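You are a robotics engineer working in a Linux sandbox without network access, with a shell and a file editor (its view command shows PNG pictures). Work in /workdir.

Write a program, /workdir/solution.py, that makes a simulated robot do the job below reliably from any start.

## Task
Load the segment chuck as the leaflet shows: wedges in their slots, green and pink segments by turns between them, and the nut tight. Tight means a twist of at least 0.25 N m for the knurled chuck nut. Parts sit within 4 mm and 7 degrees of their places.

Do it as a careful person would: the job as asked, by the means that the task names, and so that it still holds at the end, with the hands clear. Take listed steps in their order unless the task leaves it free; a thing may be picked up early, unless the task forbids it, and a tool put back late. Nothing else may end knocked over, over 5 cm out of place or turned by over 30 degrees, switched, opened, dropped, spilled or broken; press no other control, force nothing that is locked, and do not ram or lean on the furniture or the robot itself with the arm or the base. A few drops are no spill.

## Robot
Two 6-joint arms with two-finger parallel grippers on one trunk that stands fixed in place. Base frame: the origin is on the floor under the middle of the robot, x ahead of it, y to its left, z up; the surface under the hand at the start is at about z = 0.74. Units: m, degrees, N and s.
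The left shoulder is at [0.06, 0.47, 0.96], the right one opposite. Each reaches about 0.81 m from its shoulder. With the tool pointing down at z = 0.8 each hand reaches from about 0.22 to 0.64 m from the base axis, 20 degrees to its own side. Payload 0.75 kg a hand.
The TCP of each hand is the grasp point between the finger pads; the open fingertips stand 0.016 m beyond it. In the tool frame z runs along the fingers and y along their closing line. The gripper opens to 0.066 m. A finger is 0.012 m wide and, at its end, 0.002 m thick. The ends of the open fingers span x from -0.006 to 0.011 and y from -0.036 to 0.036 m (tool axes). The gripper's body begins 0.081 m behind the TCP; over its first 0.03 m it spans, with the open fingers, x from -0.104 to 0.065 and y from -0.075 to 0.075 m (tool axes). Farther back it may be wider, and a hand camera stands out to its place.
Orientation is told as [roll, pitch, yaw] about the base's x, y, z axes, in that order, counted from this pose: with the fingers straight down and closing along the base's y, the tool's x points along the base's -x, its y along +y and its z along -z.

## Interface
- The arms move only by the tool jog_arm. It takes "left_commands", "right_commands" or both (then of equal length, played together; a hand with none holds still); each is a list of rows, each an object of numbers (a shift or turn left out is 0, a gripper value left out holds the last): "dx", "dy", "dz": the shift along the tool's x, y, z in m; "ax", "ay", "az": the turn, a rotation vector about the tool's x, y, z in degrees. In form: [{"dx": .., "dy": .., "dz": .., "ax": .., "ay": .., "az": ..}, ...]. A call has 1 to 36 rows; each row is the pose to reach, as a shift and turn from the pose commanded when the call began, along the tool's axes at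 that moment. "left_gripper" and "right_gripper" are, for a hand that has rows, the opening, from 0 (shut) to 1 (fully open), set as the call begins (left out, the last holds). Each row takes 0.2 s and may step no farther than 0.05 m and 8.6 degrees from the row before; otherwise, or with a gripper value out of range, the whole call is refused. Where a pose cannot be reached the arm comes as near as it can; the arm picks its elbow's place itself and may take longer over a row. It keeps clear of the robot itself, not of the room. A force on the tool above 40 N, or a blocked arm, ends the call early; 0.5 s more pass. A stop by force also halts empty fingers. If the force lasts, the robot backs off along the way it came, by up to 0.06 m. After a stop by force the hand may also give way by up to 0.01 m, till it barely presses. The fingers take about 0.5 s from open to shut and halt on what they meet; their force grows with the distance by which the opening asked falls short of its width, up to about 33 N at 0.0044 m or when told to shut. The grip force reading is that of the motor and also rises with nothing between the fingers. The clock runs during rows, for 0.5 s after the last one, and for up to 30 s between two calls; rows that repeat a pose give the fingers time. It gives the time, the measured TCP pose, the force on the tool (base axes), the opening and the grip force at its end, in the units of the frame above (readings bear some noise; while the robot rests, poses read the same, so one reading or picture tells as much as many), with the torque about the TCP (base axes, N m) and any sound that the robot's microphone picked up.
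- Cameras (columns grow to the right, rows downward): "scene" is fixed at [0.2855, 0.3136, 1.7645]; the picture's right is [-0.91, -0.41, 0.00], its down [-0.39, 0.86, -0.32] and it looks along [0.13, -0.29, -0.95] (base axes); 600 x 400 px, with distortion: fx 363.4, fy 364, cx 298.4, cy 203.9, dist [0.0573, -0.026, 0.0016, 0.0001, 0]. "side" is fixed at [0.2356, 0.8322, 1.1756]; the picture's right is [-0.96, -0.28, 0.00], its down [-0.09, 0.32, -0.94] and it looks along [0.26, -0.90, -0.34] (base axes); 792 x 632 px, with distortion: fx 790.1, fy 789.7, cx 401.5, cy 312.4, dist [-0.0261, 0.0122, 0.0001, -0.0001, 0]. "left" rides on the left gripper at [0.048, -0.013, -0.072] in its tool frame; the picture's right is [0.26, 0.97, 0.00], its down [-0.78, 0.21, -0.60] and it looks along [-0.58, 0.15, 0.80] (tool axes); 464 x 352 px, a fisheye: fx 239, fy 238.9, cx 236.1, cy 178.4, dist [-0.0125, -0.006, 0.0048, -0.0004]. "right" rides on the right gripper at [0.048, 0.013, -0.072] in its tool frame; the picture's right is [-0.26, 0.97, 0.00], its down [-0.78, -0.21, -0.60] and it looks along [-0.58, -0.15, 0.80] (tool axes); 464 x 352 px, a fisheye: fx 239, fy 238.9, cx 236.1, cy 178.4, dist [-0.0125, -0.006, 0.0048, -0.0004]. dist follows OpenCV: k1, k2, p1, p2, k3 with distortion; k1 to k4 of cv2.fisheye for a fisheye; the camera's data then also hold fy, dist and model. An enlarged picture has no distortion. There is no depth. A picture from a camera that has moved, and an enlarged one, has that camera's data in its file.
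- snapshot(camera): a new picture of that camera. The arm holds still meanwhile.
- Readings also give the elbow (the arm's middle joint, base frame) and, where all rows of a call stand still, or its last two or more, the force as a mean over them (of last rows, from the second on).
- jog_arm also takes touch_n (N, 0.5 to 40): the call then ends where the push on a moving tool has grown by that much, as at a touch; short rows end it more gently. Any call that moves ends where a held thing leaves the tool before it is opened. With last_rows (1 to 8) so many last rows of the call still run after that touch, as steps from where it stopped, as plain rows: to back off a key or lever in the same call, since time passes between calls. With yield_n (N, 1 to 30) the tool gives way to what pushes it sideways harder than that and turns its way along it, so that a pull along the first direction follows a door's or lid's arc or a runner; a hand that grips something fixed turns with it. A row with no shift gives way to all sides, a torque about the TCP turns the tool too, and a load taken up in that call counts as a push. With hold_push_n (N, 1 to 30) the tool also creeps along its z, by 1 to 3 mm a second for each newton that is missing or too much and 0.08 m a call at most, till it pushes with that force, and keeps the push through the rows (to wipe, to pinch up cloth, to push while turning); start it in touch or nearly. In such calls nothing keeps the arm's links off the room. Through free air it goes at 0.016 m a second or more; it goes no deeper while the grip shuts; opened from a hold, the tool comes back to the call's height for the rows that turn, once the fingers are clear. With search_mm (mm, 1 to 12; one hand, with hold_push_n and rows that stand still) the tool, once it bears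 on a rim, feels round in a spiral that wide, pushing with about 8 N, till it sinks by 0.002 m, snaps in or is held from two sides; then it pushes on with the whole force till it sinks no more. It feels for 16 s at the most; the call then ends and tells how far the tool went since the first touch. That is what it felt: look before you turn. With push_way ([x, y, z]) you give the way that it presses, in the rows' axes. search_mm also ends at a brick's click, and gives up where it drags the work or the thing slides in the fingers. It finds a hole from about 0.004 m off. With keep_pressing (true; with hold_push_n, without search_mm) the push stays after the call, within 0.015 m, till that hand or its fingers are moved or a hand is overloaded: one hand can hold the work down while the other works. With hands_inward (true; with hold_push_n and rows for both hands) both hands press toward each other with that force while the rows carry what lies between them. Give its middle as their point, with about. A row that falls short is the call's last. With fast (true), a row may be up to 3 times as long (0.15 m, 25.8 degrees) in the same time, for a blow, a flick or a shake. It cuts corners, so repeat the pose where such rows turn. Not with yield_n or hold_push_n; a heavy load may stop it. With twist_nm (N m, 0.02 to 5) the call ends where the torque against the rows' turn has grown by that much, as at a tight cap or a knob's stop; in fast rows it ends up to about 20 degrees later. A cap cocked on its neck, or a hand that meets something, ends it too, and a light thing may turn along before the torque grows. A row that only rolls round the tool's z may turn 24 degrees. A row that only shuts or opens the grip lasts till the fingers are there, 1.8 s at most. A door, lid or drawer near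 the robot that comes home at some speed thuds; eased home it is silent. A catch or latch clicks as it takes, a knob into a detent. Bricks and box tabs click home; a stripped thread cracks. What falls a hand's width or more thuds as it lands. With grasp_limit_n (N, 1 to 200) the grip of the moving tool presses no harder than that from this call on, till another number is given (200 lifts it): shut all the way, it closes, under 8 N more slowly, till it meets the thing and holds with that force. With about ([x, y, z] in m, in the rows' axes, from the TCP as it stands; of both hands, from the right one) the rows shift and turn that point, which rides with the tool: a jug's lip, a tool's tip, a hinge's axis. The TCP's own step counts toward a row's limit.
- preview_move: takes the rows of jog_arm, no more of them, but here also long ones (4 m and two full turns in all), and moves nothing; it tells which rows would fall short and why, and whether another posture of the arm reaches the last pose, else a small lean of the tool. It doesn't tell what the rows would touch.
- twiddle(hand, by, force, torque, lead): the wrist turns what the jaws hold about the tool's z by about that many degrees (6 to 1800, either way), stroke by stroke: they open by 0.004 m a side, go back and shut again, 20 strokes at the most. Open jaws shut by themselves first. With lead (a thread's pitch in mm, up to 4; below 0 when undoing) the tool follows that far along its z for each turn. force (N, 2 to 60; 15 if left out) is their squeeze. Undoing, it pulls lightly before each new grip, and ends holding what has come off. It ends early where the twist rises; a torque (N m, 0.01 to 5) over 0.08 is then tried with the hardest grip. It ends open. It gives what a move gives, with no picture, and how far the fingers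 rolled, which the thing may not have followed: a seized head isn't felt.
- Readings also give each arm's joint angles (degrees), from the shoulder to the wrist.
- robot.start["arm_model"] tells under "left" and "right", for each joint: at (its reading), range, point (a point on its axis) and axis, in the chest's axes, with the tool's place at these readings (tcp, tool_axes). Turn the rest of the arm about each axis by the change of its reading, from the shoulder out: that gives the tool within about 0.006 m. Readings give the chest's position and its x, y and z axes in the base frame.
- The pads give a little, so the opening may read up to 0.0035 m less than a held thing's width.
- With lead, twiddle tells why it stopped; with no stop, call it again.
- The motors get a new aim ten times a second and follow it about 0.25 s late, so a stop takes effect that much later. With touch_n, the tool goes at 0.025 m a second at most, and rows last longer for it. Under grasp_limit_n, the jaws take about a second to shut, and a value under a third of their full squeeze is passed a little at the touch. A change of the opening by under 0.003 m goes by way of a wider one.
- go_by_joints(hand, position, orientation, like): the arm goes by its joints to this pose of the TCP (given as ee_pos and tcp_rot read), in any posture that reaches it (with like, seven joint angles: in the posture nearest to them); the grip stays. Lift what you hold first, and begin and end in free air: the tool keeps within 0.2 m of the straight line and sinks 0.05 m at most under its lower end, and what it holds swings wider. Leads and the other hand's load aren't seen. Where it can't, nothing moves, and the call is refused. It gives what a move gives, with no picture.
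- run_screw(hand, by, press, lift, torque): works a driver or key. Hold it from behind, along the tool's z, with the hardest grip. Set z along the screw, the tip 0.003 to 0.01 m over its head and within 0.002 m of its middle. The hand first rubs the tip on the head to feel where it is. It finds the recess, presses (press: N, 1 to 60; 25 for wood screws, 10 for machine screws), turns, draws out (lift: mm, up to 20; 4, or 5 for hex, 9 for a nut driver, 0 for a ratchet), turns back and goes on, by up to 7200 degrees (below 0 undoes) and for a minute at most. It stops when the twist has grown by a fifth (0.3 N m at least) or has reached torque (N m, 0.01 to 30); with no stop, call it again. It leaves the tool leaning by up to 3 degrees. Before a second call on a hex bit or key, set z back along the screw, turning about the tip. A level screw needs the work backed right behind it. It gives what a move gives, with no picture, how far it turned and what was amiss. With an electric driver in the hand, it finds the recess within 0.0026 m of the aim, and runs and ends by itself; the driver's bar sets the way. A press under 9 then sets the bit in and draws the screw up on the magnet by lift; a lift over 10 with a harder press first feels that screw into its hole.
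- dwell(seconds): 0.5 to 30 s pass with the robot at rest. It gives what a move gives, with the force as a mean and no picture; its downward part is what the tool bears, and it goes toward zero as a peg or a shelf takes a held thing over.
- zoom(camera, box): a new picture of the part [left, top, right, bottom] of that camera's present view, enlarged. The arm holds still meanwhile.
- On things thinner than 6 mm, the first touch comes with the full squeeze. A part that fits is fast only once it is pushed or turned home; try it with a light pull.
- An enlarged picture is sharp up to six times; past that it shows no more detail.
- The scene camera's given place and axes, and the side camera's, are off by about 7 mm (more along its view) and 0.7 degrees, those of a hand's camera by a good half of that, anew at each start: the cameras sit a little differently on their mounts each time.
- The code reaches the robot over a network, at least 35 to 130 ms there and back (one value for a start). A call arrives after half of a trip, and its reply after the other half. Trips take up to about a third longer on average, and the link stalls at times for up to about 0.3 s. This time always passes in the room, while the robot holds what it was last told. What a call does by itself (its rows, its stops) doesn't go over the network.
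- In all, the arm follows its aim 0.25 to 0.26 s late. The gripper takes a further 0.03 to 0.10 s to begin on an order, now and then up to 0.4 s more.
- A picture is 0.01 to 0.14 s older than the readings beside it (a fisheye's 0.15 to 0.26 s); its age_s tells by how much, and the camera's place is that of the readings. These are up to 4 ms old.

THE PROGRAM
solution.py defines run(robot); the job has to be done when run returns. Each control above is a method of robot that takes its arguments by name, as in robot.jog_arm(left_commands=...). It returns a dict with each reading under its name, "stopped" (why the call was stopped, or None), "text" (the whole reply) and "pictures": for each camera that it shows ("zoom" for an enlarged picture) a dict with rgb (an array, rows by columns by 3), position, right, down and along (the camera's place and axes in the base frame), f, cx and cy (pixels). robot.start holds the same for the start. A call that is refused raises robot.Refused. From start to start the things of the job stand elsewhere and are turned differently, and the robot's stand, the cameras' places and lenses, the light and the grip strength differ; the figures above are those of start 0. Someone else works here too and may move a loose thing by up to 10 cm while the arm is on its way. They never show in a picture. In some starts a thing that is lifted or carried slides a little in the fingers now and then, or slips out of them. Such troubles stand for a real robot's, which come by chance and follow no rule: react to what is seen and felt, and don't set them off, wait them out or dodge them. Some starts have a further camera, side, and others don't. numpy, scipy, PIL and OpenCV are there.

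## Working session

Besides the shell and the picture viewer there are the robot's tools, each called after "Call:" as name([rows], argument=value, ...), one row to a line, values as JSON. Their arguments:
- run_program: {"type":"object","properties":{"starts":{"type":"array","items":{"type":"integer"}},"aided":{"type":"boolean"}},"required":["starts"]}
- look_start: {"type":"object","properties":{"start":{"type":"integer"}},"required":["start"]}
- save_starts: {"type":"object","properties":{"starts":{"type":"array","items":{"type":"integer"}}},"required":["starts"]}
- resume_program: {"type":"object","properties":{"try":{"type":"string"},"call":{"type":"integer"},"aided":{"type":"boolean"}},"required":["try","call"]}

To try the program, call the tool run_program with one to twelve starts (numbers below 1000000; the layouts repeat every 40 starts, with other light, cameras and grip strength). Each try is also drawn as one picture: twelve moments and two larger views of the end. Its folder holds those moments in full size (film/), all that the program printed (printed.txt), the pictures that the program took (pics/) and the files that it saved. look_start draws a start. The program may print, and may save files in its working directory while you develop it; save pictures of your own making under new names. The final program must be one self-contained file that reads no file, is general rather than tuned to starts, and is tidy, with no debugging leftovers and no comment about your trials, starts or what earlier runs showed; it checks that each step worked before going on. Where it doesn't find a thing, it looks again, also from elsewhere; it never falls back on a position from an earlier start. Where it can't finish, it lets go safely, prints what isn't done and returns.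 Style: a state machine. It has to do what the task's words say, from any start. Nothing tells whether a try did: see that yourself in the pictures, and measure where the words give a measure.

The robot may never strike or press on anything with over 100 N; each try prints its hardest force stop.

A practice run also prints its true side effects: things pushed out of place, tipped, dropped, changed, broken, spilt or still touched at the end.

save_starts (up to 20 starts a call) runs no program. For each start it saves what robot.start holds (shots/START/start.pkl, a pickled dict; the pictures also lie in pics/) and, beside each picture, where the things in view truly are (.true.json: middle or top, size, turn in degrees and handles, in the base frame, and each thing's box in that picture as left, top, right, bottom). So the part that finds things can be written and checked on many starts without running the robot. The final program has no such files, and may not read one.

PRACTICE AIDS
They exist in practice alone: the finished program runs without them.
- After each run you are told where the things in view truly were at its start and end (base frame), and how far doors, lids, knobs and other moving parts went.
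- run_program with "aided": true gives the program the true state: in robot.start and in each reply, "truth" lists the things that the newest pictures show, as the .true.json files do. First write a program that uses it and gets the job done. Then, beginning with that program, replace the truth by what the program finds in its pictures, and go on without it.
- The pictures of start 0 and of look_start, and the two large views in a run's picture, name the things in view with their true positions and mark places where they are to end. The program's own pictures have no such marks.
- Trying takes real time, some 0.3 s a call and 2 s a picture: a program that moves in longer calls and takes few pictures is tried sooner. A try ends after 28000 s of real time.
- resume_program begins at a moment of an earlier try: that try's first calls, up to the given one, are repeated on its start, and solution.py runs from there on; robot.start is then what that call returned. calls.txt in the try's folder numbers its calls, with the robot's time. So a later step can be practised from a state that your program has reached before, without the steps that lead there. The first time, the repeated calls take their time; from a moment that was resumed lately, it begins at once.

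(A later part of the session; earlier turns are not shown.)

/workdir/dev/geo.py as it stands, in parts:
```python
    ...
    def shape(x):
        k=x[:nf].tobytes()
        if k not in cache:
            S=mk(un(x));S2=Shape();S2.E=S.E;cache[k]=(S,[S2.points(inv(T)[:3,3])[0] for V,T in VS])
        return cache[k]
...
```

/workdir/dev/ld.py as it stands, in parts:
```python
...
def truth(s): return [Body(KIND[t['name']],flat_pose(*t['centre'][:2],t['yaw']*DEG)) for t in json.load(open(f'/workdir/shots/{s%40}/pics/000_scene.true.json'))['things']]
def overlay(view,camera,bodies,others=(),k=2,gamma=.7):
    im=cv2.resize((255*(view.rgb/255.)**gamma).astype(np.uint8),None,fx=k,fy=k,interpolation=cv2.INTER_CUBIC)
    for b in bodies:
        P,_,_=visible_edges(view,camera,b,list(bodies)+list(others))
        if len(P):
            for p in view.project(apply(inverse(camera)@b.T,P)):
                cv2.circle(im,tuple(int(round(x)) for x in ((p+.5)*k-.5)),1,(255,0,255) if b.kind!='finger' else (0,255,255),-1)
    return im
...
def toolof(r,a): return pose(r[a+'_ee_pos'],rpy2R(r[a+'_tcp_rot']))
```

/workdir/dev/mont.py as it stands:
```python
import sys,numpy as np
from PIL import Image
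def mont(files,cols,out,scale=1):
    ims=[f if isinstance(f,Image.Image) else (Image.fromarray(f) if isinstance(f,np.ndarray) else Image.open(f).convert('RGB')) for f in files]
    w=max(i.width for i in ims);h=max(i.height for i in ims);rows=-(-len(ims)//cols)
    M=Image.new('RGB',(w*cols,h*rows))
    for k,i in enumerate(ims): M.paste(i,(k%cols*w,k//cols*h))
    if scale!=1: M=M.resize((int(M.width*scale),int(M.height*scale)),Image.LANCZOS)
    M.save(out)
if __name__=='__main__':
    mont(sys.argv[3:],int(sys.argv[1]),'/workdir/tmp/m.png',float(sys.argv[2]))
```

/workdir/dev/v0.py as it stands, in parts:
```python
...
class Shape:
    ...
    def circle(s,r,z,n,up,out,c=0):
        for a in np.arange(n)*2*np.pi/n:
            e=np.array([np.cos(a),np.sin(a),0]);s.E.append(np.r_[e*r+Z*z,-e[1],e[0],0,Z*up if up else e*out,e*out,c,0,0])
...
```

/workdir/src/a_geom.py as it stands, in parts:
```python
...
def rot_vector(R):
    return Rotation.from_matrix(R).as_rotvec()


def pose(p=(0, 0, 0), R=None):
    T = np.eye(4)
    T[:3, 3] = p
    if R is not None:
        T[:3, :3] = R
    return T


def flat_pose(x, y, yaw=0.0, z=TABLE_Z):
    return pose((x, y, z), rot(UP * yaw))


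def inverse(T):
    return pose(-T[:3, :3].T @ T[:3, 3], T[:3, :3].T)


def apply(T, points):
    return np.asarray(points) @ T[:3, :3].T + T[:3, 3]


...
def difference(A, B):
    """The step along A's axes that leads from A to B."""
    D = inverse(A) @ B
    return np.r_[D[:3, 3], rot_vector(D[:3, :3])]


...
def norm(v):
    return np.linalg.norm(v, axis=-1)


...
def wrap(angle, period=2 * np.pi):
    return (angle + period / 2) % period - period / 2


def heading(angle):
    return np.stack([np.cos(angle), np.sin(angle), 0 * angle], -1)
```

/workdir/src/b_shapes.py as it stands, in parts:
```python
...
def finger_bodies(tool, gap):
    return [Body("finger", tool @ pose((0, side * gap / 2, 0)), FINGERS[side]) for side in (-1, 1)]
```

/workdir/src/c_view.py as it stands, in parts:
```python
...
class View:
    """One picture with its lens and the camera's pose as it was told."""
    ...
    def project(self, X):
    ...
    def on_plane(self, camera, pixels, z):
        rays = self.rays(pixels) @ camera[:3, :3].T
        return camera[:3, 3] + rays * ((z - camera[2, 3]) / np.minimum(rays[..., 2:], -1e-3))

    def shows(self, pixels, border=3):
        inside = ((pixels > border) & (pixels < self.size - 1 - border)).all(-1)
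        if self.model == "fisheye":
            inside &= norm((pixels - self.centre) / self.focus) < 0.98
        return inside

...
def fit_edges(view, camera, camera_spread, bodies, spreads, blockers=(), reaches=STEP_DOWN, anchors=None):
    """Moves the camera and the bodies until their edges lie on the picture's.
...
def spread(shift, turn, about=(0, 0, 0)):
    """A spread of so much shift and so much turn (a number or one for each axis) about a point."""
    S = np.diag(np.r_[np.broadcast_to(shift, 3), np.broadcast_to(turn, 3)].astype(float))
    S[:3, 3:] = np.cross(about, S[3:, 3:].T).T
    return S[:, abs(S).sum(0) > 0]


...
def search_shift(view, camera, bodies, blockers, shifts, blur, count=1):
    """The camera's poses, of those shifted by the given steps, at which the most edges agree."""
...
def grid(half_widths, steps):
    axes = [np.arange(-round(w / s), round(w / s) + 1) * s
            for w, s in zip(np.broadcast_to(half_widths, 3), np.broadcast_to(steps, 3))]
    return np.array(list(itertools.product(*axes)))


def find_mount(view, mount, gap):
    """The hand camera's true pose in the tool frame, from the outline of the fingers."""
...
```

```bash
cd /workdir; cat > src/d_kin.py <<'E'
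# ---------------------------------------------------------------- kinematics

class Chain:
    """An arm's six joints. Angles are in radians, signed so that both arms share one formula."""

    def __init__(self, model, chest):
        self.signs = np.where([1, 0, 0, 1, 0, 1], np.sign(model["axis"][0][2]), 1)
        points = np.array(model["point"]) + chest
        self.shoulder = points[1]
        upper = points[3] - points[1]
        self.upper = norm(upper)
        self.bend = np.arccos(upper[2] / self.upper) - model["at"][1] * DEG
        if abs(self.bend) > 15 * DEG:
            self.bend = -np.arccos(upper[2] / self.upper) - model["at"][1] * DEG
        self.fore = norm(points[5] - points[3])
        self.hand = norm(np.array(model["tcp"]) + chest - points[5])
        self.limits = np.sort(np.delete(model["range"], 2, 0) * self.signs[:, None], 1) * DEG

    def forward(self, q, with_axes=False):
        y = np.array([0.0, 1.0, 0.0])
        base = rot(UP * q[0])
        elbow = self.shoulder + base @ rot(y * (q[1] + self.bend)) @ UP * self.upper
        fore = base @ rot(y * (q[1] + q[2]))
        wrist = elbow + fore[:, 2] * self.fore
        rolled = fore @ rot(UP * q[3])
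        R = rolled @ rot(y * q[4]) @ rot(UP * q[5])
        T = pose(wrist + R[:, 2] * self.hand, R)
        if not with_axes:
            return T
        axes = np.array([UP, base[:, 1], base[:, 1], fore[:, 2], rolled[:, 1], R[:, 2]])
        return T, axes, np.array([self.shoulder, self.shoulder, elbow, wrist, wrist, wrist])

    def jacobian(self, q):
        """The tool's step (see nudged) for each joint's turn."""
        T, axes, points = self.forward(q, True)
        return np.r_[T[:3, :3].T @ np.cross(axes, T[:3, 3] - points).T, T[:3, :3].T @ axes.T]

    def solve(self, T):
        """Joint angles for tool poses (..., 4, 4), elbow up, and the stretch that is left at the elbow (m)."""
        arm = T[..., :3, 3] - self.hand * T[..., :3, 2] - self.shoulder
        q0 = np.arctan2(arm[..., 1], arm[..., 0])
        length = norm(arm)
        slack = self.upper + self.fore - length
        length = np.minimum(length, self.upper + self.fore - 1e-5)
        slope = np.arctan2(norm(arm[..., :2]), arm[..., 2])
        square = self.upper ** 2 - self.fore ** 2
        upper = slope - np.arccos(np.clip((length ** 2 + square) / (2 * length * self.upper), -1, 1))
        fore = slope + np.arccos(np.clip((length ** 2 - square) / (2 * length * self.fore), -1, 1))
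        out = heading(q0)
        c, s = np.cos(fore)[..., None], np.sin(fore)[..., None]
        W = np.stack([c * out - s * UP, heading(q0 + np.pi / 2), s * out + c * UP], -2) @ T[..., :3, :3]
        q = np.stack([q0, upper - self.bend, fore - upper + self.bend, np.arctan2(W[..., 1, 2], W[..., 0, 2]),
                      np.arccos(np.clip(W[..., 2, 2], -1, 1)), np.arctan2(W[..., 2, 1], -W[..., 2, 0])], -1)
        return q, slack


E
cd dev; cat > armdata.py <<'E'
from ld import *
import time
OUT=[];ims=[]
for s in (6,16,24,28):
    L=pickle.load(open(f'/workdir/runs/006_start{s}/log.pkl','rb'));st=L[0]['r'];B=truth(s)
    ch={a:Chain(st['arm_model'][a],st['chest position']) for a in('left','right')};mo={}
    for a in ch:
        V=View(st['pictures'][a]);M=inverse(toolof(st,a))@V.told;mo[a]=find_mount(V,M,st[a+'_finger_gap']).camera
        print(s,a,ch[a].shoulder,ch[a].upper,ch[a].bend/DEG,ch[a].fore,ch[a].hand)
    dq={a:np.zeros(6) for a in ch}
    for e in L[1:]:
        if e['kind']=='jog':
            last=e;a=e['arm'];c=ch[a];T=toolof(e['r'],a);q=np.delete(e['r'][a+'_joint angles'],2)*c.signs*DEG
            rec=dict(s=s,a=a,tag=e['tag'],T=T,q=q,qi=c.solve(T)[0],qc=c.solve(pose(e['cp'],e['cR']))[0],F=e['r'][a+'_force'],t=e['r']['t'],fk=difference(c.forward(q),T),cmd=pose(e['cp'],e['cR']));OUT.append(rec)
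        elif e['tag']!='finger':
            V=View(e['r']['pictures'][a]);tool=c.forward(rec['qi']+dq[a]);cam=tool@mo[a]
            fb=[b.at(b.T) for b in finger_bodies(tool,.066)]
            fits=[]
            for c0 in search_shift(V,cam,B[:1],fb,grid(.03,.004),2.5,3):
                fb=finger_bodies(c0@inverse(mo[a]),.066)
                fits.append(fit_edges(V,c0,spread(.02,4*DEG,(0,0,.15)),B[:1],[FIXED],fb,reaches=(10,8,6,4,3,2.5,2.5)))
            f=max(fits,key=lambda f:f.support[0]);true=f.camera@inverse(mo[a])
            rec.update(true=true,qt=c.solve(true)[0],sup=f.support[0],cov=f.covariance,told=inverse(T)@V.told)
            if f.support[0]>.6: dq[a]=wrap(rec['qt']-rec['qi'])*[1,0,0,1,1,1]
            if e['tag']=='big' and s==24 and len(ims)<6: ims.append(overlay(V,f.camera,f.bodies,finger_bodies(true,.066),k=1.2))
pickle.dump(OUT,open('/workdir/tmp/arm.pkl','wb'));mont(ims,3,'/workdir/tmp/m.png')
for r in OUT:
    if r['tag']=='big' and r['s']==24: print(r['a'][0],np.round(r['qi']/DEG),'fk',np.round(r['fk'][:3]*1e3,1),'true-read',np.round((r['true'][:3,3]-r['T'][:3,3])*1e3,1),np.round(rot_vector(r['true'][:3,:3]@r['T'][:3,:3].T)/DEG,1),'dq',np.round(wrap(r['qt']-r['qi'])/DEG,1),round(r['sup'],2))
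E
time python3 armdata.py
```

```text
6 left [0.06 0.47 0.96] 0.3058323887360525 11.22377567535288 0.30006825890120403 0.19974215879478222
6 right [ 0.06 -0.47  0.96] 0.30587915914622227 11.219911324335625 0.29995082930373773 0.19975172089371324
16 left [0.06 0.47 0.96] 0.3058353315102752 11.228934271943743 0.2999469786478937 0.19974688983811487
16 right [ 0.06 -0.47  0.96] 0.30587422251638 11.229922436602811 0.29992515733095815 0.19975577588645588
24 left [0.06 0.47 0.96] 0.30583881375652766 11.221428256588712 0.3000202326510664 0.1997453128361216
24 right [ 0.06 -0.47  0.96] 0.30587804759413506 11.222096639729141 0.30000701658461254 0.19973257120459845
28 left [0.06 0.47 0.96] 0.30588679278452025 11.23426917145271 0.29999901666505513 0.1997438860140654
28 right [ 0.06 -0.47  0.96] 0.30589825105743906 11.237971838962018 0.2999473453791515 0.1997468898381151
r [48. 29. 70.  0. 80.  0.] fk [-0.3  0.5  0. ] true-read [2.8 2.1 4. ] [-2.5 -2.1  5. ] dq [ 1.2  0.9 -2.2 -3.3  1.8 -3.3] 0.78
r [48. 33. 75. -0. 71.  0.] fk [-0.5  0.5  0.1] true-read [1.8 1.3 3. ] [-2.  -2.3  5.7] dq [ 1.1  0.1 -0.8 -3.2  0.5 -3.6] 0.75
r [48. 34. 76. -0. 50.  0.] fk [-0.5 -0.4 -0.1] true-read [-1.2  3.6  2.2] [-2.7 -3.3  5.7] dq [ 1.2  0.1 -0.5 -3.2  0.1 -3.7] 0.76
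r [48. 32. 88. -0. 22. -0.] fk [-0.4  0.5  0.2] true-read [-6.9  6.2  1.2] [-2.9 -4.3  5.6] dq [ 1.3 -0.3  0.6 -3.8 -1.  -3. ] 0.71
r [ 42.  31.  86.  30.  39. -89.] fk [-0.3  0.3  0.3] true-read [-4.6  1.7 -2.8] [-2.3 -4.1  5.1] dq [ 1.2 -0.2  0.4 -3.2 -0.8 -3.3] 0.72
r [  54.   35.   73.  -17.   65. -106.] fk [-0.6 -0.1  0. ] true-read [1.1 4.1 4.8] [-2.8 -2.5  5.4] dq [ 1.3  0.1 -0.5 -3.4  0.2 -3.3] 0.84
r [  49.   32.   78.   -0.   71. -160.] fk [-0.4  0.1  0.6] true-read [1.2 0.7 0.9] [-2.  -3.   5.5] dq [ 1.4 -0.2  0.3 -3.8 -0.6 -2.8] 0.87
r [ 49.  31.  79.  -0.  71. -80.] fk [-0.3  0.2  0.6] true-read [1.3 1.5 2.7] [-2.6 -2.5  5.7] dq [ 1.5  0.4 -1.1 -3.9  1.  -2.9] 0.79
r [ 40.  26.  90.  21.  69. -17.] fk [-0.  -0.1  1. ] true-read [-1.2 -1.9 -1.9] [-1.4 -2.7  5.7] dq [ 1.3 -0.1 -0.2 -3.4  0.1 -3.2] 0.76
r [ 56.  27.  84. -21.  73.  85.] fk [0.4 0.1 0.4] true-read [3.5 4.2 7.5] [-2.3 -1.   5.9] dq [ 0.9  0.1 -1.2 -2.4  0.8 -4.7] 0.81
r [ 49.  29.  81.  -0.  50. 140.] fk [-0.1 -0.3  0.3] true-read [0.2 3.4 2.6] [-2.7 -3.4  5.8] dq [ 1.1  0.2 -0.7 -3.2  0.2 -3.9] 0.83
r [49. 29. 87.  0. 33. 70.] fk [-0.5  0.1 -0.1] true-read [-4.   5.5  1.8] [-2.9 -3.9  5.6] dq [ 1.4 -0.1 -0.1 -3.8 -0.3 -2.9] 0.78
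r [48. 14. 92.  0. 74.  0.] fk [-0.1  0.1  0.2] true-read [2.2 1.8 4.5] [-2.4 -2.3  5.3] dq [ 1.6  0.4 -1.4 -3.5  1.2 -2.9] 0.79
r [48. 33. 79. -0. 59.  0.] fk [-0.   0.6  0.1] true-read [-0.2  1.7  1.2] [-2.2 -2.8  5.9] dq [ 1.2 -0.1 -0.  -3.2 -0.2 -3.6] 0.75
l [-54.  52.  30.  -0.  98.  -0.] fk [ 0.2 -0.5  0.4] true-read [ 1.1 -2.3  2.1] [ 2.5 -2.  -1.4] dq [-1.1  4.1 -8.2  3.2  5.   1. ] 0.81
l [-54.  52.  43.  -0.  86.  -0.] fk [-0.1  0.   0.2] true-read [ 0.4 -0.9  0.5] [ 2.3 -2.2 -2.3] dq [-1.1  1.  -2.   3.2  1.5  1. ] 0.75
l [-54.  52.  44.  -0.  64.  -0.] fk [-0.  -0.  -0.1] true-read [-1.8 -2.8 -0.7] [ 2.4 -2.6 -2.3] dq [-1.2  0.9 -1.7  3.3  1.2  0.8] 0.8
l [-54.  46.  62.  -0.  33.   0.] fk [ 0.2 -0.3  0.4] true-read [-4.1 -4.7  0.8] [ 2.7 -2.  -2.6] dq [-1.   0.8 -2.   2.7  2.3  1.1] 0.65
l [-59.  45.  59.  23.  50. -80.] fk [ 0.8 -0.3  0.1] true-read [-2.8 -5.8  2. ] [ 2.4 -2.9 -2.8] dq [-1.2  0.6 -0.9  3.1  0.5  1.3] 0.75
l [ -49.   55.   36.  -16.   81. -112.] fk [0.2 0.6 0.2] true-read [-1.7 -1.8 -1.7] [ 2.2 -3.4 -2.1] dq [-1.5  0.2 -0.6  3.9  0.   0.7] 0.84
l [ -54.   49.   48.   -0.   84. -160.] fk [-0.3 -0.3  0.2] true-read [-1.2 -0.1 -1.8] [ 1.  -3.5 -2.4] dq [-1.3 -1.5  3.1  3.5 -2.9  0.6] 0.89
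l [-54.  48.  48.  -0.  84. -80.] fk [0.3 0.1 0.5] true-read [ 0.8 -1.7  1.2] [ 2.2 -2.1 -2.4] dq [-1.1  1.1 -2.2  3.   1.7  1. ] 0.84
l [-61.  40.  66.  20.  78. -12.] fk [-0.1 -0.2  0.1] true-read [ 0.9 -3.9  4.4] [ 2.3 -2.5 -2.7] dq [-1.3  0.7 -1.3  3.3  1.2  1. ] 0.77
l [-47.  43.  57. -20.  83.  80.] fk [-0.5  0.  -0.1] true-read [-0.7  0.2 -3.4] [ 2.6 -2.8 -2.2] dq [-1.4  0.4 -0.9  3.9  0.5  0. ] 0.81
l [-54.  46.  52.  -0.  63. 140.] fk [-0.4 -0.1  0.7] true-read [-1.7 -3.6  0.6] [ 2.7 -3.4 -2.2] dq [-1.6  0.7 -1.4  4.3  0.9  0.1] 0.84
l [-54.  45.  61.  -0.  45.  71.] fk [ 0.3 -0.6  0.6] true-read [-2.8 -3.4 -0.8] [ 2.6 -2.8 -2.9] dq [-1.2  0.5 -1.   3.5  0.8  0.9] 0.76
l [-54.  29.  69.   0.  83.   0.] fk [ 0.3 -0.3 -0.1] true-read [ 1.7 -1.3  2.5] [ 2.4 -2.5 -2.7] dq [-1.3  0.7 -1.5  3.5  1.3  1. ] 0.8
l [-54.  50.  48.  -0.  72.   0.] fk [-0.1 -0.3  0.3] true-read [-0.8 -1.3  0.3] [ 2.4 -2.3 -2.6] dq [-1.1  0.8 -1.6  3.1  1.4  1.1] 0.82
real	1m30.833s
user	1m26.043s
sys	0m5.269s
```

View /workdir/tmp/m.png

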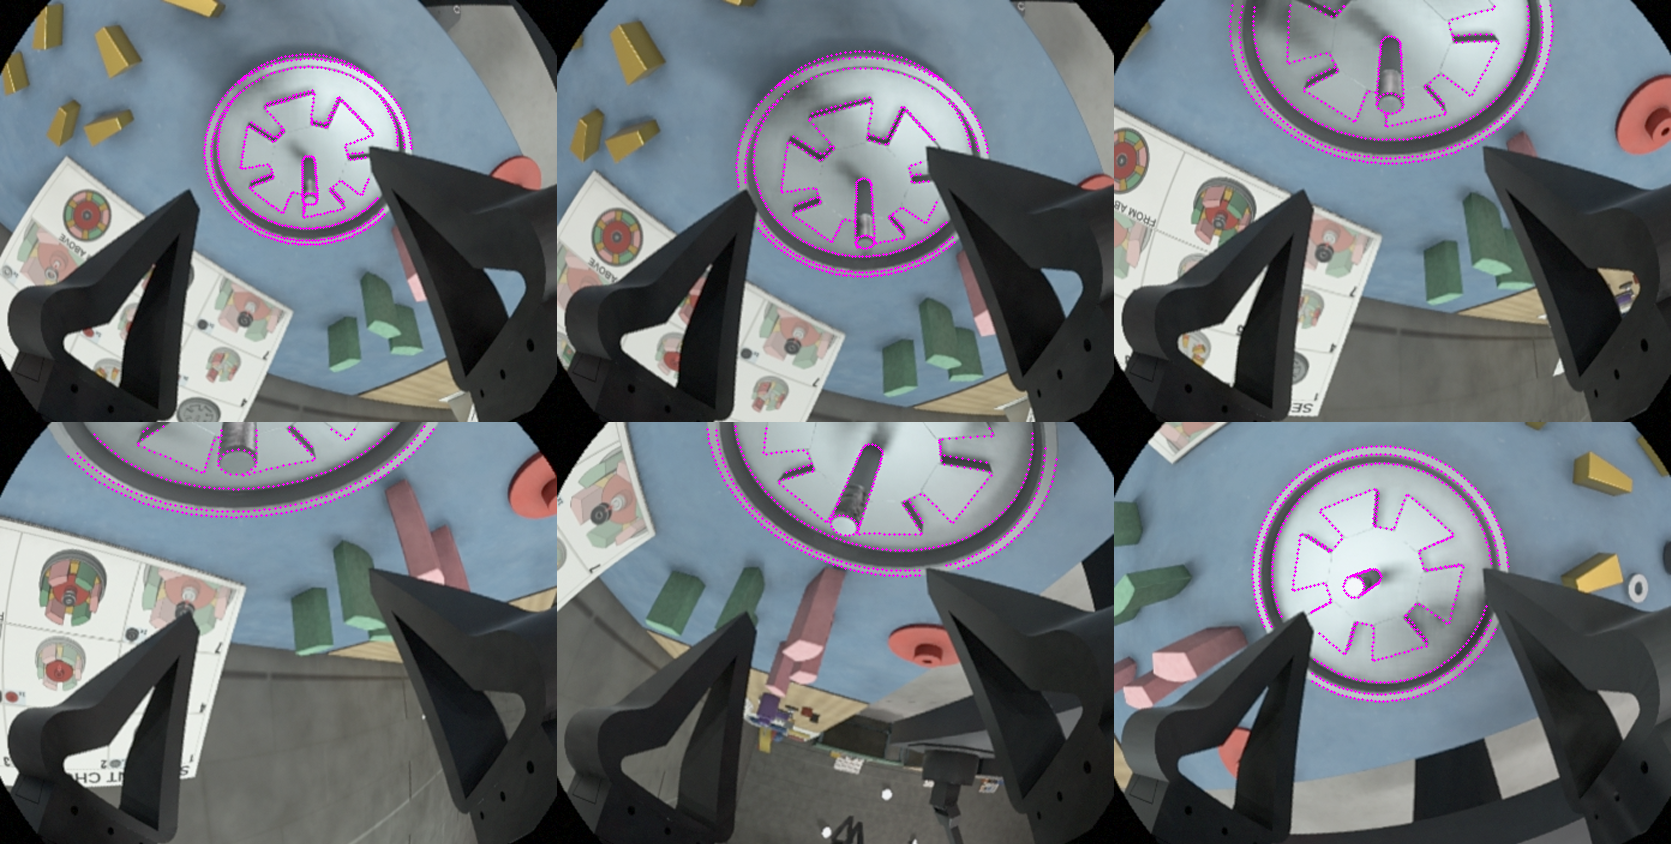

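```bash
cd /workdir/dev; cat > t.py <<'E'
from ld import *
O=pickle.load(open('/workdir/tmp/arm.pkl','rb'))
st=pickle.load(open('/workdir/shots/6/start.pkl','rb'));ch={a:Chain(st['arm_model'][a],st['chest position']) for a in('left','right')}
for s in (6,16,24,28):
  for a in('right','left'):
    R=[r for r in O if r['s']==s and r['a']==a and r['tag']=='big' and r['sup']>.6];c=ch[a]
    W=np.r_[[1e3]*3,[1/DEG*2]*3]
    A=np.concatenate([c.jacobian(r['qi'])*W[:,None] for r in R]);b=np.concatenate([difference(r['T'],r['true'])*W for r in R])
    x=np.linalg.lstsq(A,b,rcond=None)[0];e=(b-A@x).reshape(-1,6)/[1,1,1,2,2,2]
    # add tool-fixed and world-fixed terms
    A2=np.concatenate([np.c_[c.jacobian(r['qi']),np.eye(6)[:,:5],np.r_[r['T'][:3,:3].T,np.zeros((3,3))]]*W[:,None] for r in R])
    x2=np.linalg.solve(A2.T@A2+np.diag(np.r_[[1]*6,[1/.001**2]*3,[1/.004**2]*2,[1/.002**2]*3]),A2.T@b);e2=(b-A2@x2).reshape(-1,6)/[1,1,1,2,2,2]
    print(s,a[0],len(R),'dq',x/DEG,'rms',e.std(0),'| tool',x2[6:9]*1e3,x2[9:11]/DEG,'w',x2[11:]*1e3,'rms',e2.std(0))
s=24
R=[r for r in O if r['s']==s and r['a']=='right' and r['tag'] in('small','dwell')];r0=[r for r in O if r['s']==s and r['a']=='right' and r['tag']=='big'][-1]
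h=flat_pose(0,0,r0['qi'][0])[:3,:3]
for r in [r0]+R:
    f=lambda k:np.r_[(r[k][:3,3]-r0[k][:3,3])@h*1e3,rot_vector(r[k][:3,:3]@r0[k][:3,:3].T)@h/DEG]
    print('cmd',np.round(f('cmd')[[0,1,2,5]]),'read',np.round(f('T'),1),'true-read',np.round(f('true')-f('T'),1) if 'true' in r else '','q-qc',np.round(wrap(r['q']-r['qc'])/DEG,1))
E
python3 t.py
```

```text
6 r 14 dq [ 1.91 -0.73  0.58 -3.   -2.16 -1.28] rms [0.88 0.54 1.1  0.15 0.31 0.14] | tool [ 0.31  0.53 -1.01] [0.04 0.03] w [-1.36 -1.1   1.78] rms [0.66 0.49 0.99 0.14 0.3  0.14]
6 l 13 dq [ 0.26 -0.04 -0.58  0.12  1.5  -0.64] rms [1.87 0.92 1.72 0.34 0.55 0.28] | tool [-0.51  0.26 -1.47] [-0.06  0.47] w [-2.35  2.05  4.17] rms [1.5  0.68 1.56 0.33 0.54 0.22]
16 r 14 dq [ 1.18 -1.17  1.47 -0.77 -3.3   0.16] rms [1.21 0.66 1.34 0.26 0.33 0.13] | tool [ 0.4   0.45 -0.99] [0.09 0.1 ] w [-4.2  -1.68  2.52] rms [0.93 0.49 1.05 0.21 0.3  0.12]
16 l 14 dq [-0.11 -0.45  0.08 -0.65 -0.29 -2.45] rms [1.35 1.4  1.66 0.46 0.39 0.18] | tool [-0.12  0.72 -1.2 ] [0.13 0.04] w [-6.34  1.88  2.86] rms [1.07 0.96 1.31 0.38 0.37 0.16]
24 r 14 dq [ 1.27  0.08 -0.56 -3.42  0.31 -3.28] rms [1.22 0.64 0.99 0.21 0.38 0.24] | tool [ 0.08  0.38 -1.37] [-0.07  0.11] w [-1.07  0.78  2.81] rms [0.85 0.53 0.95 0.19 0.38 0.18]
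24 l 14 dq [-1.2   0.48 -0.99  3.28  0.67  0.83] rms [0.94 0.73 1.02 0.32 0.36 0.24] | tool [ 0.07  0.24 -0.52] [0.12 0.3 ] w [-0.57 -1.95  1.8 ] rms [0.77 0.59 1.05 0.28 0.36 0.21]
28 r 14 dq [ 0.67 -0.77  0.94 -0.31 -2.03 -1.7 ] rms [1.14 0.72 1.43 0.23 0.38 0.12] | tool [-0.01  0.19 -0.02] [ 0.17 -0.16] w [-3.45 -1.53  0.94] rms [1.1  0.59 1.25 0.24 0.36 0.12]
28 l 13 dq [ 0.16 -0.35 -0.05 -1.13  0.05 -3.17] rms [1.61 1.31 1.62 0.49 0.61 0.13] | tool [-0.68  0.17 -0.87] [-0.13  0.27] w [-3.7   0.56  2.09] rms [1.49 1.06 1.57 0.47 0.59 0.13]
cmd [0. 0. 0. 0.] read [0. 0. 0. 0. 0. 0.] true-read [0. 0. 0. 0. 0. 0.] q-qc [-0.4 -0.1  0.  -0.1  0.8 -0. ]
cmd [-0.  4.  0.  0.] read [0.8 4.3 0.  0.  0.  0.3] true-read [-0.1 -0.1 -0.1 -0.  -0.1 -0. ] q-qc [-0.3  0.  -0.2 -0.1  0.8 -0.3]
cmd [-0.  8.  0.  0.] read [ 0.9  7.7  0.1  0.  -0.1  0.3] true-read [ 0.1  0.1  0.   0.  -0.1  0. ] q-qc [-0.4  0.  -0.2 -0.1  0.8 -0.4]
cmd [-0. 12.  0.  0.] read [ 0.9 11.7  0.1  0.  -0.1  0.2] true-read [0.3 0.1 0.3 0.  0.  0.1] q-qc [-0.4 -0.  -0.1 -0.1  0.8 -0.3]
cmd [-0.  8.  0.  0.] read [ 1.1 11.8  0.2  0.  -0.1  0.3] true-read [ 0.2  0.   0.2  0.1 -0.1 -0. ] q-qc [ 0.1  0.  -0.3 -0.2  0.8  0.2]
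cmd [-0.  4.  0.  0.] read [ 1.6 10.5  0.2 -0.1 -0.2  0.6] true-read [ 0.1  0.3  0.2  0.1 -0.1  0. ] q-qc [ 0.5  0.  -0.3 -0.2  0.7  0.2]
cmd [0. 0. 0. 0.] read [ 1.9  5.9  0.4 -0.1 -0.2  0.5] true-read [-0.   0.3 -0.1  0.  -0.1 -0. ] q-qc [ 0.4  0.  -0.3 -0.2  0.7  0.2]
cmd [ 0. -4.  0.  0.] read [ 1.9  2.   0.1 -0.1 -0.2  0.5] true-read [ 0.1  0.3  0.   0.  -0.1  0. ] q-qc [ 0.4  0.1 -0.3 -0.2  0.7  0.2]
cmd [ 0. -8.  0.  0.] read [ 1.8 -1.4  0.4 -0.1 -0.2  0.5] true-read [ 0.1  0.  -0.3  0.  -0.1  0. ] q-qc [ 0.5  0.1 -0.3 -0.2  0.7  0.3]
cmd [ 0. -4.  0.  0.] read [ 1.9 -1.5  0.4 -0.1 -0.2  0.5] true-read [-0.   0.  -0.3  0.  -0.2  0. ] q-qc [-0.   0.1 -0.3 -0.1  0.7 -0.2]
cmd [0. 0. 0. 0.] read [ 2.   0.3  0.   0.  -0.2  0.2] true-read [-0.  -0.1  0.   0.  -0.2  0. ] q-qc [-0.3  0.1 -0.4 -0.1  0.7 -0.2]
cmd [4. 0. 0. 0.] read [ 4.3  0.5  1.1  0.  -0.2  0.2] true-read [ 0.2 -0.  -0.3 -0.  -0.1  0. ] q-qc [-0.3 -0.2  0.  -0.1  0.6 -0.2]
cmd [8. 0. 0. 0.] read [ 8.7  0.6  0.4  0.  -0.2  0.2] true-read [ 0.7  0.  -0.1 -0.   0.2  0. ] q-qc [-0.3 -0.1  0.  -0.1  0.6 -0.2]
cmd [12.  0.  0.  0.] read [12.3  0.7 -0.1  0.  -0.1  0.2] true-read [ 0.6 -0.1 -0.2 -0.   0.1 -0. ] q-qc [-0.3 -0.1  0.1 -0.1  0.6 -0.2]
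cmd [8. 0. 0. 0.] read [11.7  0.8 -2.2  0.  -0.1  0.3] true-read [ 0.9 -0.   0.3 -0.   0.  -0.1] q-qc [-0.3  0.7 -0.9 -0.1  0.7 -0.2]
cmd [4. 0. 0. 0.] read [ 6.3  0.9 -9.3 -0.   0.5  0.3] true-read [ 0.6 -0.  -0.3 -0.   0.1  0. ] q-qc [-0.3  1.4 -0.8 -0.1  0.6 -0.2]
cmd [0. 0. 0. 0.] read [ 2.8  0.9 -8.7 -0.   0.4  0.3] true-read [ 0.3  0.2 -0.3 -0.  -0.  -0. ] q-qc [-0.3  1.3 -0.7 -0.1  0.4 -0.2]
cmd [-4. -0.  0.  0.] read [-1.2  0.8 -9.1 -0.   0.3  0.3] true-read [ 0.3  0.4 -0.1 -0.  -0.   0.1] q-qc [-0.3  1.3 -0.6 -0.1  0.2 -0.2]
cmd [-8. -0.  0.  0.] read [-5.2  1.  -8.7 -0.   0.3  0.3] true-read [ 0.5  0.1 -0.4  0.1  0.   0.1] q-qc [-0.3  1.3 -0.7 -0.1  0.3 -0.2]
cmd [-4. -0.  0.  0.] read [-4.9  1.  -7.5 -0.   0.4  0.3] true-read [-0.1  0.1 -0.2  0.1  0.   0.1] q-qc [-0.2  0.5  0.4 -0.1  0.1 -0.2]
cmd [0. 0. 0. 0.] read [ 0.9  1.2  0.5  0.  -0.4  0.3] true-read [-0.2  0.  -0.3  0.  -0.2  0. ] q-qc [-0.2 -0.2  0.2 -0.1  0.3 -0.2]
cmd [0. 0. 4. 0.] read [-0.2  1.1  0.6  0.   0.   0.3] true-read [-0.   0.   0.1  0.  -0.  -0. ] q-qc [-0.2  0.1  0.4 -0.1  0.2 -0.2]
cmd [0. 0. 8. 0.] read [-0.4  1.3  2.6 -0.   0.2  0.3] true-read [ 0.  -0.2 -0.1 -0.  -0.1 -0. ] q-qc [-0.2  0.4  0.3 -0.1  0.2 -0.2]
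cmd [ 0.  0. 12.  0.] read [-0.6  1.3  3.9 -0.   0.5  0.3] true-read [-0.  -0.3  0.   0.  -0.  -0.1] q-qc [-0.2  0.6  0.3 -0.1  0.3 -0.2]
cmd [0. 0. 8. 0.] read [ 1.4  1.3  4.6  0.  -0.1  0.3] true-read [-0.1  0.  -0.3  0.  -0.1 -0. ] q-qc [-0.2  0.3 -0.1 -0.1  0.3 -0.2]
cmd [0. 0. 4. 0.] read [ 3.   1.4  4.7  0.  -0.6  0.3] true-read [ 0.4  0.1  0.1  0.   0.1 -0.1] q-qc [-0.2  0.1 -0.4 -0.1  0.4 -0.2]
cmd [0. 0. 0. 0.] read [ 4.8  1.5  4.2  0.  -1.1  0.3] true-read [ 0.2  0.1  0.2  0.  -0.1  0. ] q-qc [-0.2 -0.2 -0.5 -0.1  0.3 -0.2]
cmd [ 0.  0. -4.  0.] read [ 5.6  1.4  1.4  0.  -1.2  0.3] true-read [ 0.1  0.3 -0.1  0.1 -0.1  0.1] q-qc [-0.2 -0.3 -0.7  0.   0.4 -0.2]
cmd [ 0.  0. -8.  0.] read [ 5.7  1.5 -2.7  0.  -1.2  0.3] true-read [ 0.   0.4 -0.2  0.1 -0.1  0.1] q-qc [-0.2 -0.2 -0.7  0.   0.4 -0.2]
cmd [ 0.  0. -4.  0.] read [ 4.1  1.8 -3.2  0.  -0.8  0.3] true-read [ 0.2  0.1 -0.1  0.1 -0.   0. ] q-qc [-0.2  0.1 -0.4  0.   0.2 -0.2]
cmd [0. 0. 0. 0.] read [ 1.6  1.6 -3.8  0.  -0.1  0.3] true-read [-0.   0.1 -0.   0.  -0.2 -0. ] q-qc [-0.2  0.4 -0.1  0.   0.3 -0.2]
cmd [0. 0. 0. 2.] read [ 1.8  2.6 -3.5  0.  -0.1  2.1] true-read [-0.1  0.2 -0.2 -0.  -0.  -0. ] q-qc [-0.   0.4 -0.1 -0.1  0.3  0.2]
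cmd [0. 0. 0. 4.] read [ 1.9  3.6 -3.5  0.  -0.1  3.9] true-read [-0.2  0.3 -0.2 -0.   0.1  0. ] q-qc [ 0.1  0.4 -0.2 -0.2  0.2  0.6]
cmd [0. 0. 0. 2.] read [ 2.1  2.8 -3.5  0.  -0.1  2.6] true-read [-0.3  0.4 -0.2 -0.  -0.1  0. ] q-qc [-0.   0.4 -0.2 -0.   0.3 -0.4]
cmd [0. 0. 0. 0.] read [ 2.   1.8 -3.3  0.1 -0.1  0.3] true-read [-0.2  0.  -0.3  0.  -0.2  0.1] q-qc [-0.2  0.4 -0.2  0.   0.3 -0.3]
cmd [ 0.  0.  0. -2.] read [ 2.2  0.9 -3.2  0.1 -0.2 -1.7] true-read [-0.3 -0.  -0.2  0.1 -0.2  0.2] q-qc [-0.3  0.4 -0.2  0.1  0.3 -0.5]
cmd [ 0.  0.  0. -4.] read [ 2.   0.  -3.1  0.1 -0.2 -4. ] true-read [ 0.1  0.2 -0.1  0.1 -0.3  0.1] q-qc [-0.4  0.4 -0.2  0.1  0.2 -0.2]
cmd [ 0.  0.  0. -0.] read [ 1.9  2.1 -3.2  0.1 -0.2  0. ] true-read [-0.1  0.4 -0.2  0.  -0.2 -0. ] q-qc [-0.1  0.4 -0.2  0.   0.3  0.2]
cmd [ 0.  0.  0. -0.] read [ 1.9  2.1 -3.2  0.1 -0.2  0. ] true-read  q-qc [-0.1  0.4 -0.2  0.   0.3  0.2]
cmd [ 0.  0.  0. -0.] read [ 2.   2.2 -3.1  0.1 -0.2  0. ] true-read  q-qc [-0.1  0.3 -0.2  0.   0.3  0.1]
cmd [ 0.  0.  0. -0.] read [ 1.9  2.2 -3.   0.1 -0.2  0. ] true-read  q-qc [-0.1  0.3 -0.2  0.   0.3  0.1]
cmd [ 0.  0.  0. -0.] read [ 1.9  2.2 -2.9  0.1 -0.2  0. ] true-read [ 0.1  0.5 -0.1  0.  -0.1  0. ] q-qc [-0.1  0.3 -0.2  0.   0.3  0.1]
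```

```bash
cd /workdir/dev
cat > t.py <<'E'
from ld import *
O=pickle.load(open('/workdir/tmp/arm.pkl','rb'))
for s in (6,16,24,28):
  for a in('right','left'):
    R=[r for r in O if r['s']==s and r['a']==a];out=''
    for j in range(6):
        P=[];N=[]
        for r0,r in zip(R,R[1:]):
            d=wrap(r['qi'][j]-r0['qi'][j])/DEG;e=wrap(r['qc'][j]-r['qi'][j])/DEG
            if abs(e)>3: continue
            if d>.3:P.append(e)
            if d<-.3:N.append(e)
        out+=f' | w{(np.median(P)-np.median(N))/2:.2f} b{(np.median(P)+np.median(N))/2:+.2f} s{np.sqrt((np.var(P)+np.var(N))/2):.2f}'
    print(s,a[0],out)
R=[r for r in O if r['s']==16 and r['a']=='right']
for r0,r in list(zip(R,R[1:]))[5:20]: print(np.round(r['qi']/DEG),np.round(wrap(r['qi']-r0['qi'])/DEG),np.round(wrap(r['qc']-r['qi'])/DEG,2),r['F'])
E
python3 t.py
```

```text
6 r  | w0.29 b+0.01 s0.33 | w0.76 b-0.69 s0.47 | w0.41 b+0.42 s0.60 | w-0.07 b+0.13 s0.39 | w0.07 b-0.46 s0.31 | w0.32 b-0.06 s0.37
6 l  | w0.31 b-0.02 s0.37 | w0.50 b-0.36 s0.35 | w0.34 b+0.37 s0.39 | w-0.01 b-0.10 s0.39 | w0.08 b-0.33 s0.27 | w0.26 b-0.06 s0.39
16 r  | w0.29 b+0.01 s0.34 | w0.67 b-0.37 s0.36 | w0.42 b+0.23 s0.44 | w0.01 b+0.11 s0.38 | w0.12 b-0.30 s0.22 | w0.29 b+0.01 s0.34
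16 l  | w0.25 b+0.04 s0.27 | w0.61 b-0.42 s0.34 | w0.46 b+0.23 s0.44 | w0.05 b-0.18 s0.36 | w0.12 b-0.45 s0.23 | w0.35 b+0.11 s0.37
24 r  | w0.31 b+0.03 s0.31 | w0.67 b-0.53 s0.30 | w0.43 b+0.23 s0.40 | w0.06 b+0.03 s0.31 | w0.13 b-0.25 s0.23 | w0.21 b-0.03 s0.26
24 l  | w0.28 b-0.00 s0.47 | w0.77 b-0.62 s0.61 | w0.39 b+0.44 s0.58 | w0.01 b+0.15 s0.41 | w0.14 b-0.35 s0.29 | w0.26 b+0.02 s0.41
28 r  | w0.30 b+0.02 s0.29 | w0.64 b-0.67 s0.41 | w0.40 b+0.42 s0.46 | w0.13 b+0.19 s0.38 | w0.15 b-0.55 s0.26 | w0.38 b-0.07 s0.35
28 l  | w0.36 b+0.02 s0.43 | w0.79 b-0.65 s0.45 | w0.40 b+0.34 s0.44 | w0.17 b+0.01 s0.43 | w0.11 b-0.37 s0.20 | w0.30 b-0.03 s0.38
[56. 38. 55. -0. 87.  0.] [ 66.  70. -66.  -1.  -3.  10.] [ 0.31  0.18  0.01  0.1  -0.49 -0.28] [-3.3, -5.2, -1.1]
[56. 40. 62. -0. 77.  0.] [  0.   2.   7.  -0. -10.   0.] [ 0.28  0.4   0.52  0.11 -0.22 -0.34] [1.2, 0.9, 1.1]
[56. 41. 62. -0. 56.  0.] [ -0.   1.   0.  -0. -21.  -0.] [ 0.29  0.3   0.53  0.12 -0.54 -0.07] [-0.2, -0.7, 0.9]
[56. 39. 76.  0. 27. -0.] [ -0.  -3.  13.   0. -29.  -0.] [ 0.29 -1.3   0.68 -0.2  -0.58  0.41] [2.9, 4.6, -0.9]
[ 50.  37.  74.  26.  44. -84.] [ -5.  -1.  -2.  26.  17. -84.] [-0.33 -0.35 -0.24  0.19 -0.17 -0.51] [-2.8, -2.7, -1.0]
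[  61.   43.   58.  -17.   71. -109.] [ 11.   5. -15. -43.  27. -24.] [ 0.25  0.15  0.14 -0.19 -0.48 -0.06] [-3.7, -5.4, 0.3]
[  56.   39.   65.   -0.   76. -160.] [ -5.  -4.   7.  17.   5. -51.] [-0.28 -0.97  0.31  0.09  0.31 -0.29] [3.1, 5.3, -0.3]
[ 56.  39.  65.  -0.  76. -80.] [-0. -0.  0. -0.  0. 80.] [-0.22 -0.93  0.3   0.1   0.01  0.07] [3.0, 5.3, -0.8]
[ 48.  33.  79.  21.  73. -15.] [-8. -6. 13. 21. -3. 65.] [-0.3  -1.04  0.63  0.14 -0.27  0.5 ] [3.3, 5.0, -1.0]
[ 64.  34.  72. -21.  77.  83.] [ 15.   2.  -6. -41.   4.  98.] [ 0.09  0.51 -0.69  0.18  0.23  0.  ] [-2.2, -4.4, -0.7]
[ 56.  37.  69.  -0.  55. 139.] [ -7.   2.  -4.  20. -22.  57.] [-0.28 -0.33  0.42  0.11 -0.22  0.54] [2.1, 2.6, 1.3]
[56. 36. 75.  0. 38. 70.] [ -0.  -0.   7.   0. -17. -69.] [-0.26 -0.15  0.7  -0.17 -0.57  0.03] [1.1, 2.2, 1.3]
[56. 21. 81.  0. 78.  0.] [ -0. -15.   6.  -0.  40. -70.] [ 0.22 -0.78  0.4  -0.   -0.32 -0.37] [1.3, 2.2, -0.9]
[56. 40. 66. -0. 64.  0.] [  0.  19. -15.  -0. -14.  -0.] [ 0.05  0.35 -0.19  0.01 -0.56 -0.04] [-2.9, -4.6, -0.7]
[56. 40. 66. -0. 64.  0.] [ 0.  0. -0. -0.  0.  0.] [ 0.33  0.28  0.01 -0.03 -0.58  0.15] [-3.2, -4.6, 0.3]
```

```bash
cd /workdir/dev; cat > cams.py <<'E'
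from ld import *
out={}
for s in range(40):
    d=pickle.load(open(f'/workdir/shots/{s}/start.pkl','rb'));B=truth(s)
    for c in('scene','side','left','right'):
        V=View(d['pictures'][c]);hand=c in('left','right');cam=V.told;fb=[]
        if hand:
            M=inverse(toolof(d,c))@V.told;M=find_mount(V,M,.066).camera;cam=toolof(d,c)@M;fb=finger_bodies(toolof(d,c),.066)
        fits=[]
        for c0 in search_shift(V,cam,B,fb,grid((.04,.04,.008 if hand else 0),.004),1.5,2):
            if hand: fb=finger_bodies(c0@inverse(M),.066)
            fits.append(fit_edges(V,c0,spread(.02,3*DEG,(0,0,.4)) if hand else spread(.007,.7*DEG),B,[FIXED]*16,fb,reaches=(9,6,4,3,2.5,2.5) if hand else (4,3,2.5,2.5),anchors=None if hand else [cam]+[b.T for b in B]))
        f=max(fits,key=lambda f:f.support@f.counts);out[s,c]=(f.camera,f.camera@inverse(M) if hand else None,f.support@f.counts/f.counts.sum(),difference(cam,f.camera))
pickle.dump(out,open('/workdir/tmp/cams.pkl','wb'))
for c in('scene','side','left','right'): print(c,np.sort([out[s,c][2] for s in range(40)])[[0,1,2,5,20]],np.std([out[s,c][3] for s in range(40)],0)*np.r_[[1e3]*3,[57]*3])
E
time python3 cams.py; cat > t.py <<'E'
from ld import *
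C=pickle.load(open('/workdir/tmp/cams.pkl','rb'))
col=dict(wedge=(255,200,0),green=(0,200,0),pink=(255,100,255),plate=(255,0,0),chuck=(150,150,150),collar=(255,255,255),nut=(120,70,20),table=(60,90,255))
canv=[np.zeros((600,700,3),np.uint8) for _ in range(2)];tabs=[]
rng=np.random.default_rng(0)
for s in range(40):
    d=pickle.load(open(f'/workdir/shots/{s}/start.pkl','rb'));B=truth(s)
    for c in('scene','left','right'):
        cam,tool,sup,_=C[s,c]
        if sup<.6: continue
        V=View(d['pictures'][c]);lab=np.full(V.rgb.shape[:2],-1,np.int16)
        for b in sorted(B,key=lambda b:-norm(b.T[:3,3]-cam[:3,3])):
            P=b.shape.corners if b.kind!='chuck' else heading(np.arange(20)*.314)*.09+UP*.038
            u=V.project(apply(inverse(cam)@b.T,P));cv2.fillConvexPoly(lab,cv2.convexHull(np.round(u).astype(np.int32)),list(col).index(b.kind))
        g=np.dstack(np.meshgrid(np.arange(V.size[0]),np.arange(V.size[1]))).astype(float);W=V.on_plane(cam,g,.74)
        lab[(lab<0)&(abs(W[...,0]-.44)<.1)&(abs(W[...,1])<.45)]=7
        lab[~V.shows(g)]=-1
        if tool is not None:
            for b in finger_bodies(tool,.066):
                for so in b.shape.solids:
                    P=so[2];P=np.concatenate([P*t+np.roll(P,k,0)*(1-t) for t in(0,.3,.6) for k in (1,4)]);cv2.fillConvexPoly(lab,cv2.convexHull(np.round(V.project(apply(inverse(cam)@b.T,P))).astype(np.int32)),-1)
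        L=np.log(cv2.GaussianBlur(V.rgb.astype(np.float32),(0,0),.8)+6);uv=np.dstack([L[...,0]-L[...,1],L[...,2]-L[...,1]])
        if (lab==7).sum()<100: continue
        t0=np.median(uv[lab==7],0);tabs.append(np.r_[t0,np.median(V.rgb[lab==7][:,1])])
        for k,(n,cc) in enumerate(col.items()):
            m=cv2.erode((lab==k).astype(np.uint8),np.ones((3,3)))>0;x=uv[m]-t0
            if len(x):
                for p in x[rng.integers(0,len(x),40)]: cv2.circle(canv[c!='scene'],(int(250+p[0]*250),int(120-p[1]*250)),0,cc,-1)
for cv in canv:
    for t in np.arange(-2,2,.25): cv2.line(cv,(int(250+t*250),0),(int(250+t*250),600),(60,60,60) if t else (120,120,120));cv2.line(cv,(0,int(120-t*250)),(700,int(120-t*250)),(60,60,60) if t else (120,120,120))
mont(canv,2,'/workdir/tmp/m.png');print(np.percentile(tabs,[0,5,50,95,100],0))
E
python3 t.py
```

```text
scene [0.73 0.77 0.78 0.79 0.85] [4.55 3.63 8.49 0.36 0.46 0.36]
side [0.8  0.81 0.81 0.83 0.85] [2.47 2.64 5.9  0.18 0.21 0.22]
left [0.31 0.54 0.63 0.66 0.79] [6.51 5.47 3.19 1.73 1.92 1.88]
right [0.59 0.6  0.65 0.66 0.79] [3.49 3.59 1.79 1.69 1.77 2.02]
[[ -0.34   0.08  79.  ]
 [ -0.29   0.11  96.75]
 [ -0.24   0.16 123.  ]
 [ -0.16   0.21 153.5 ]
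 [ -0.13   0.24 163.  ]]
real	1m21.897s
user	1m19.462s
sys	0m2.469s
```

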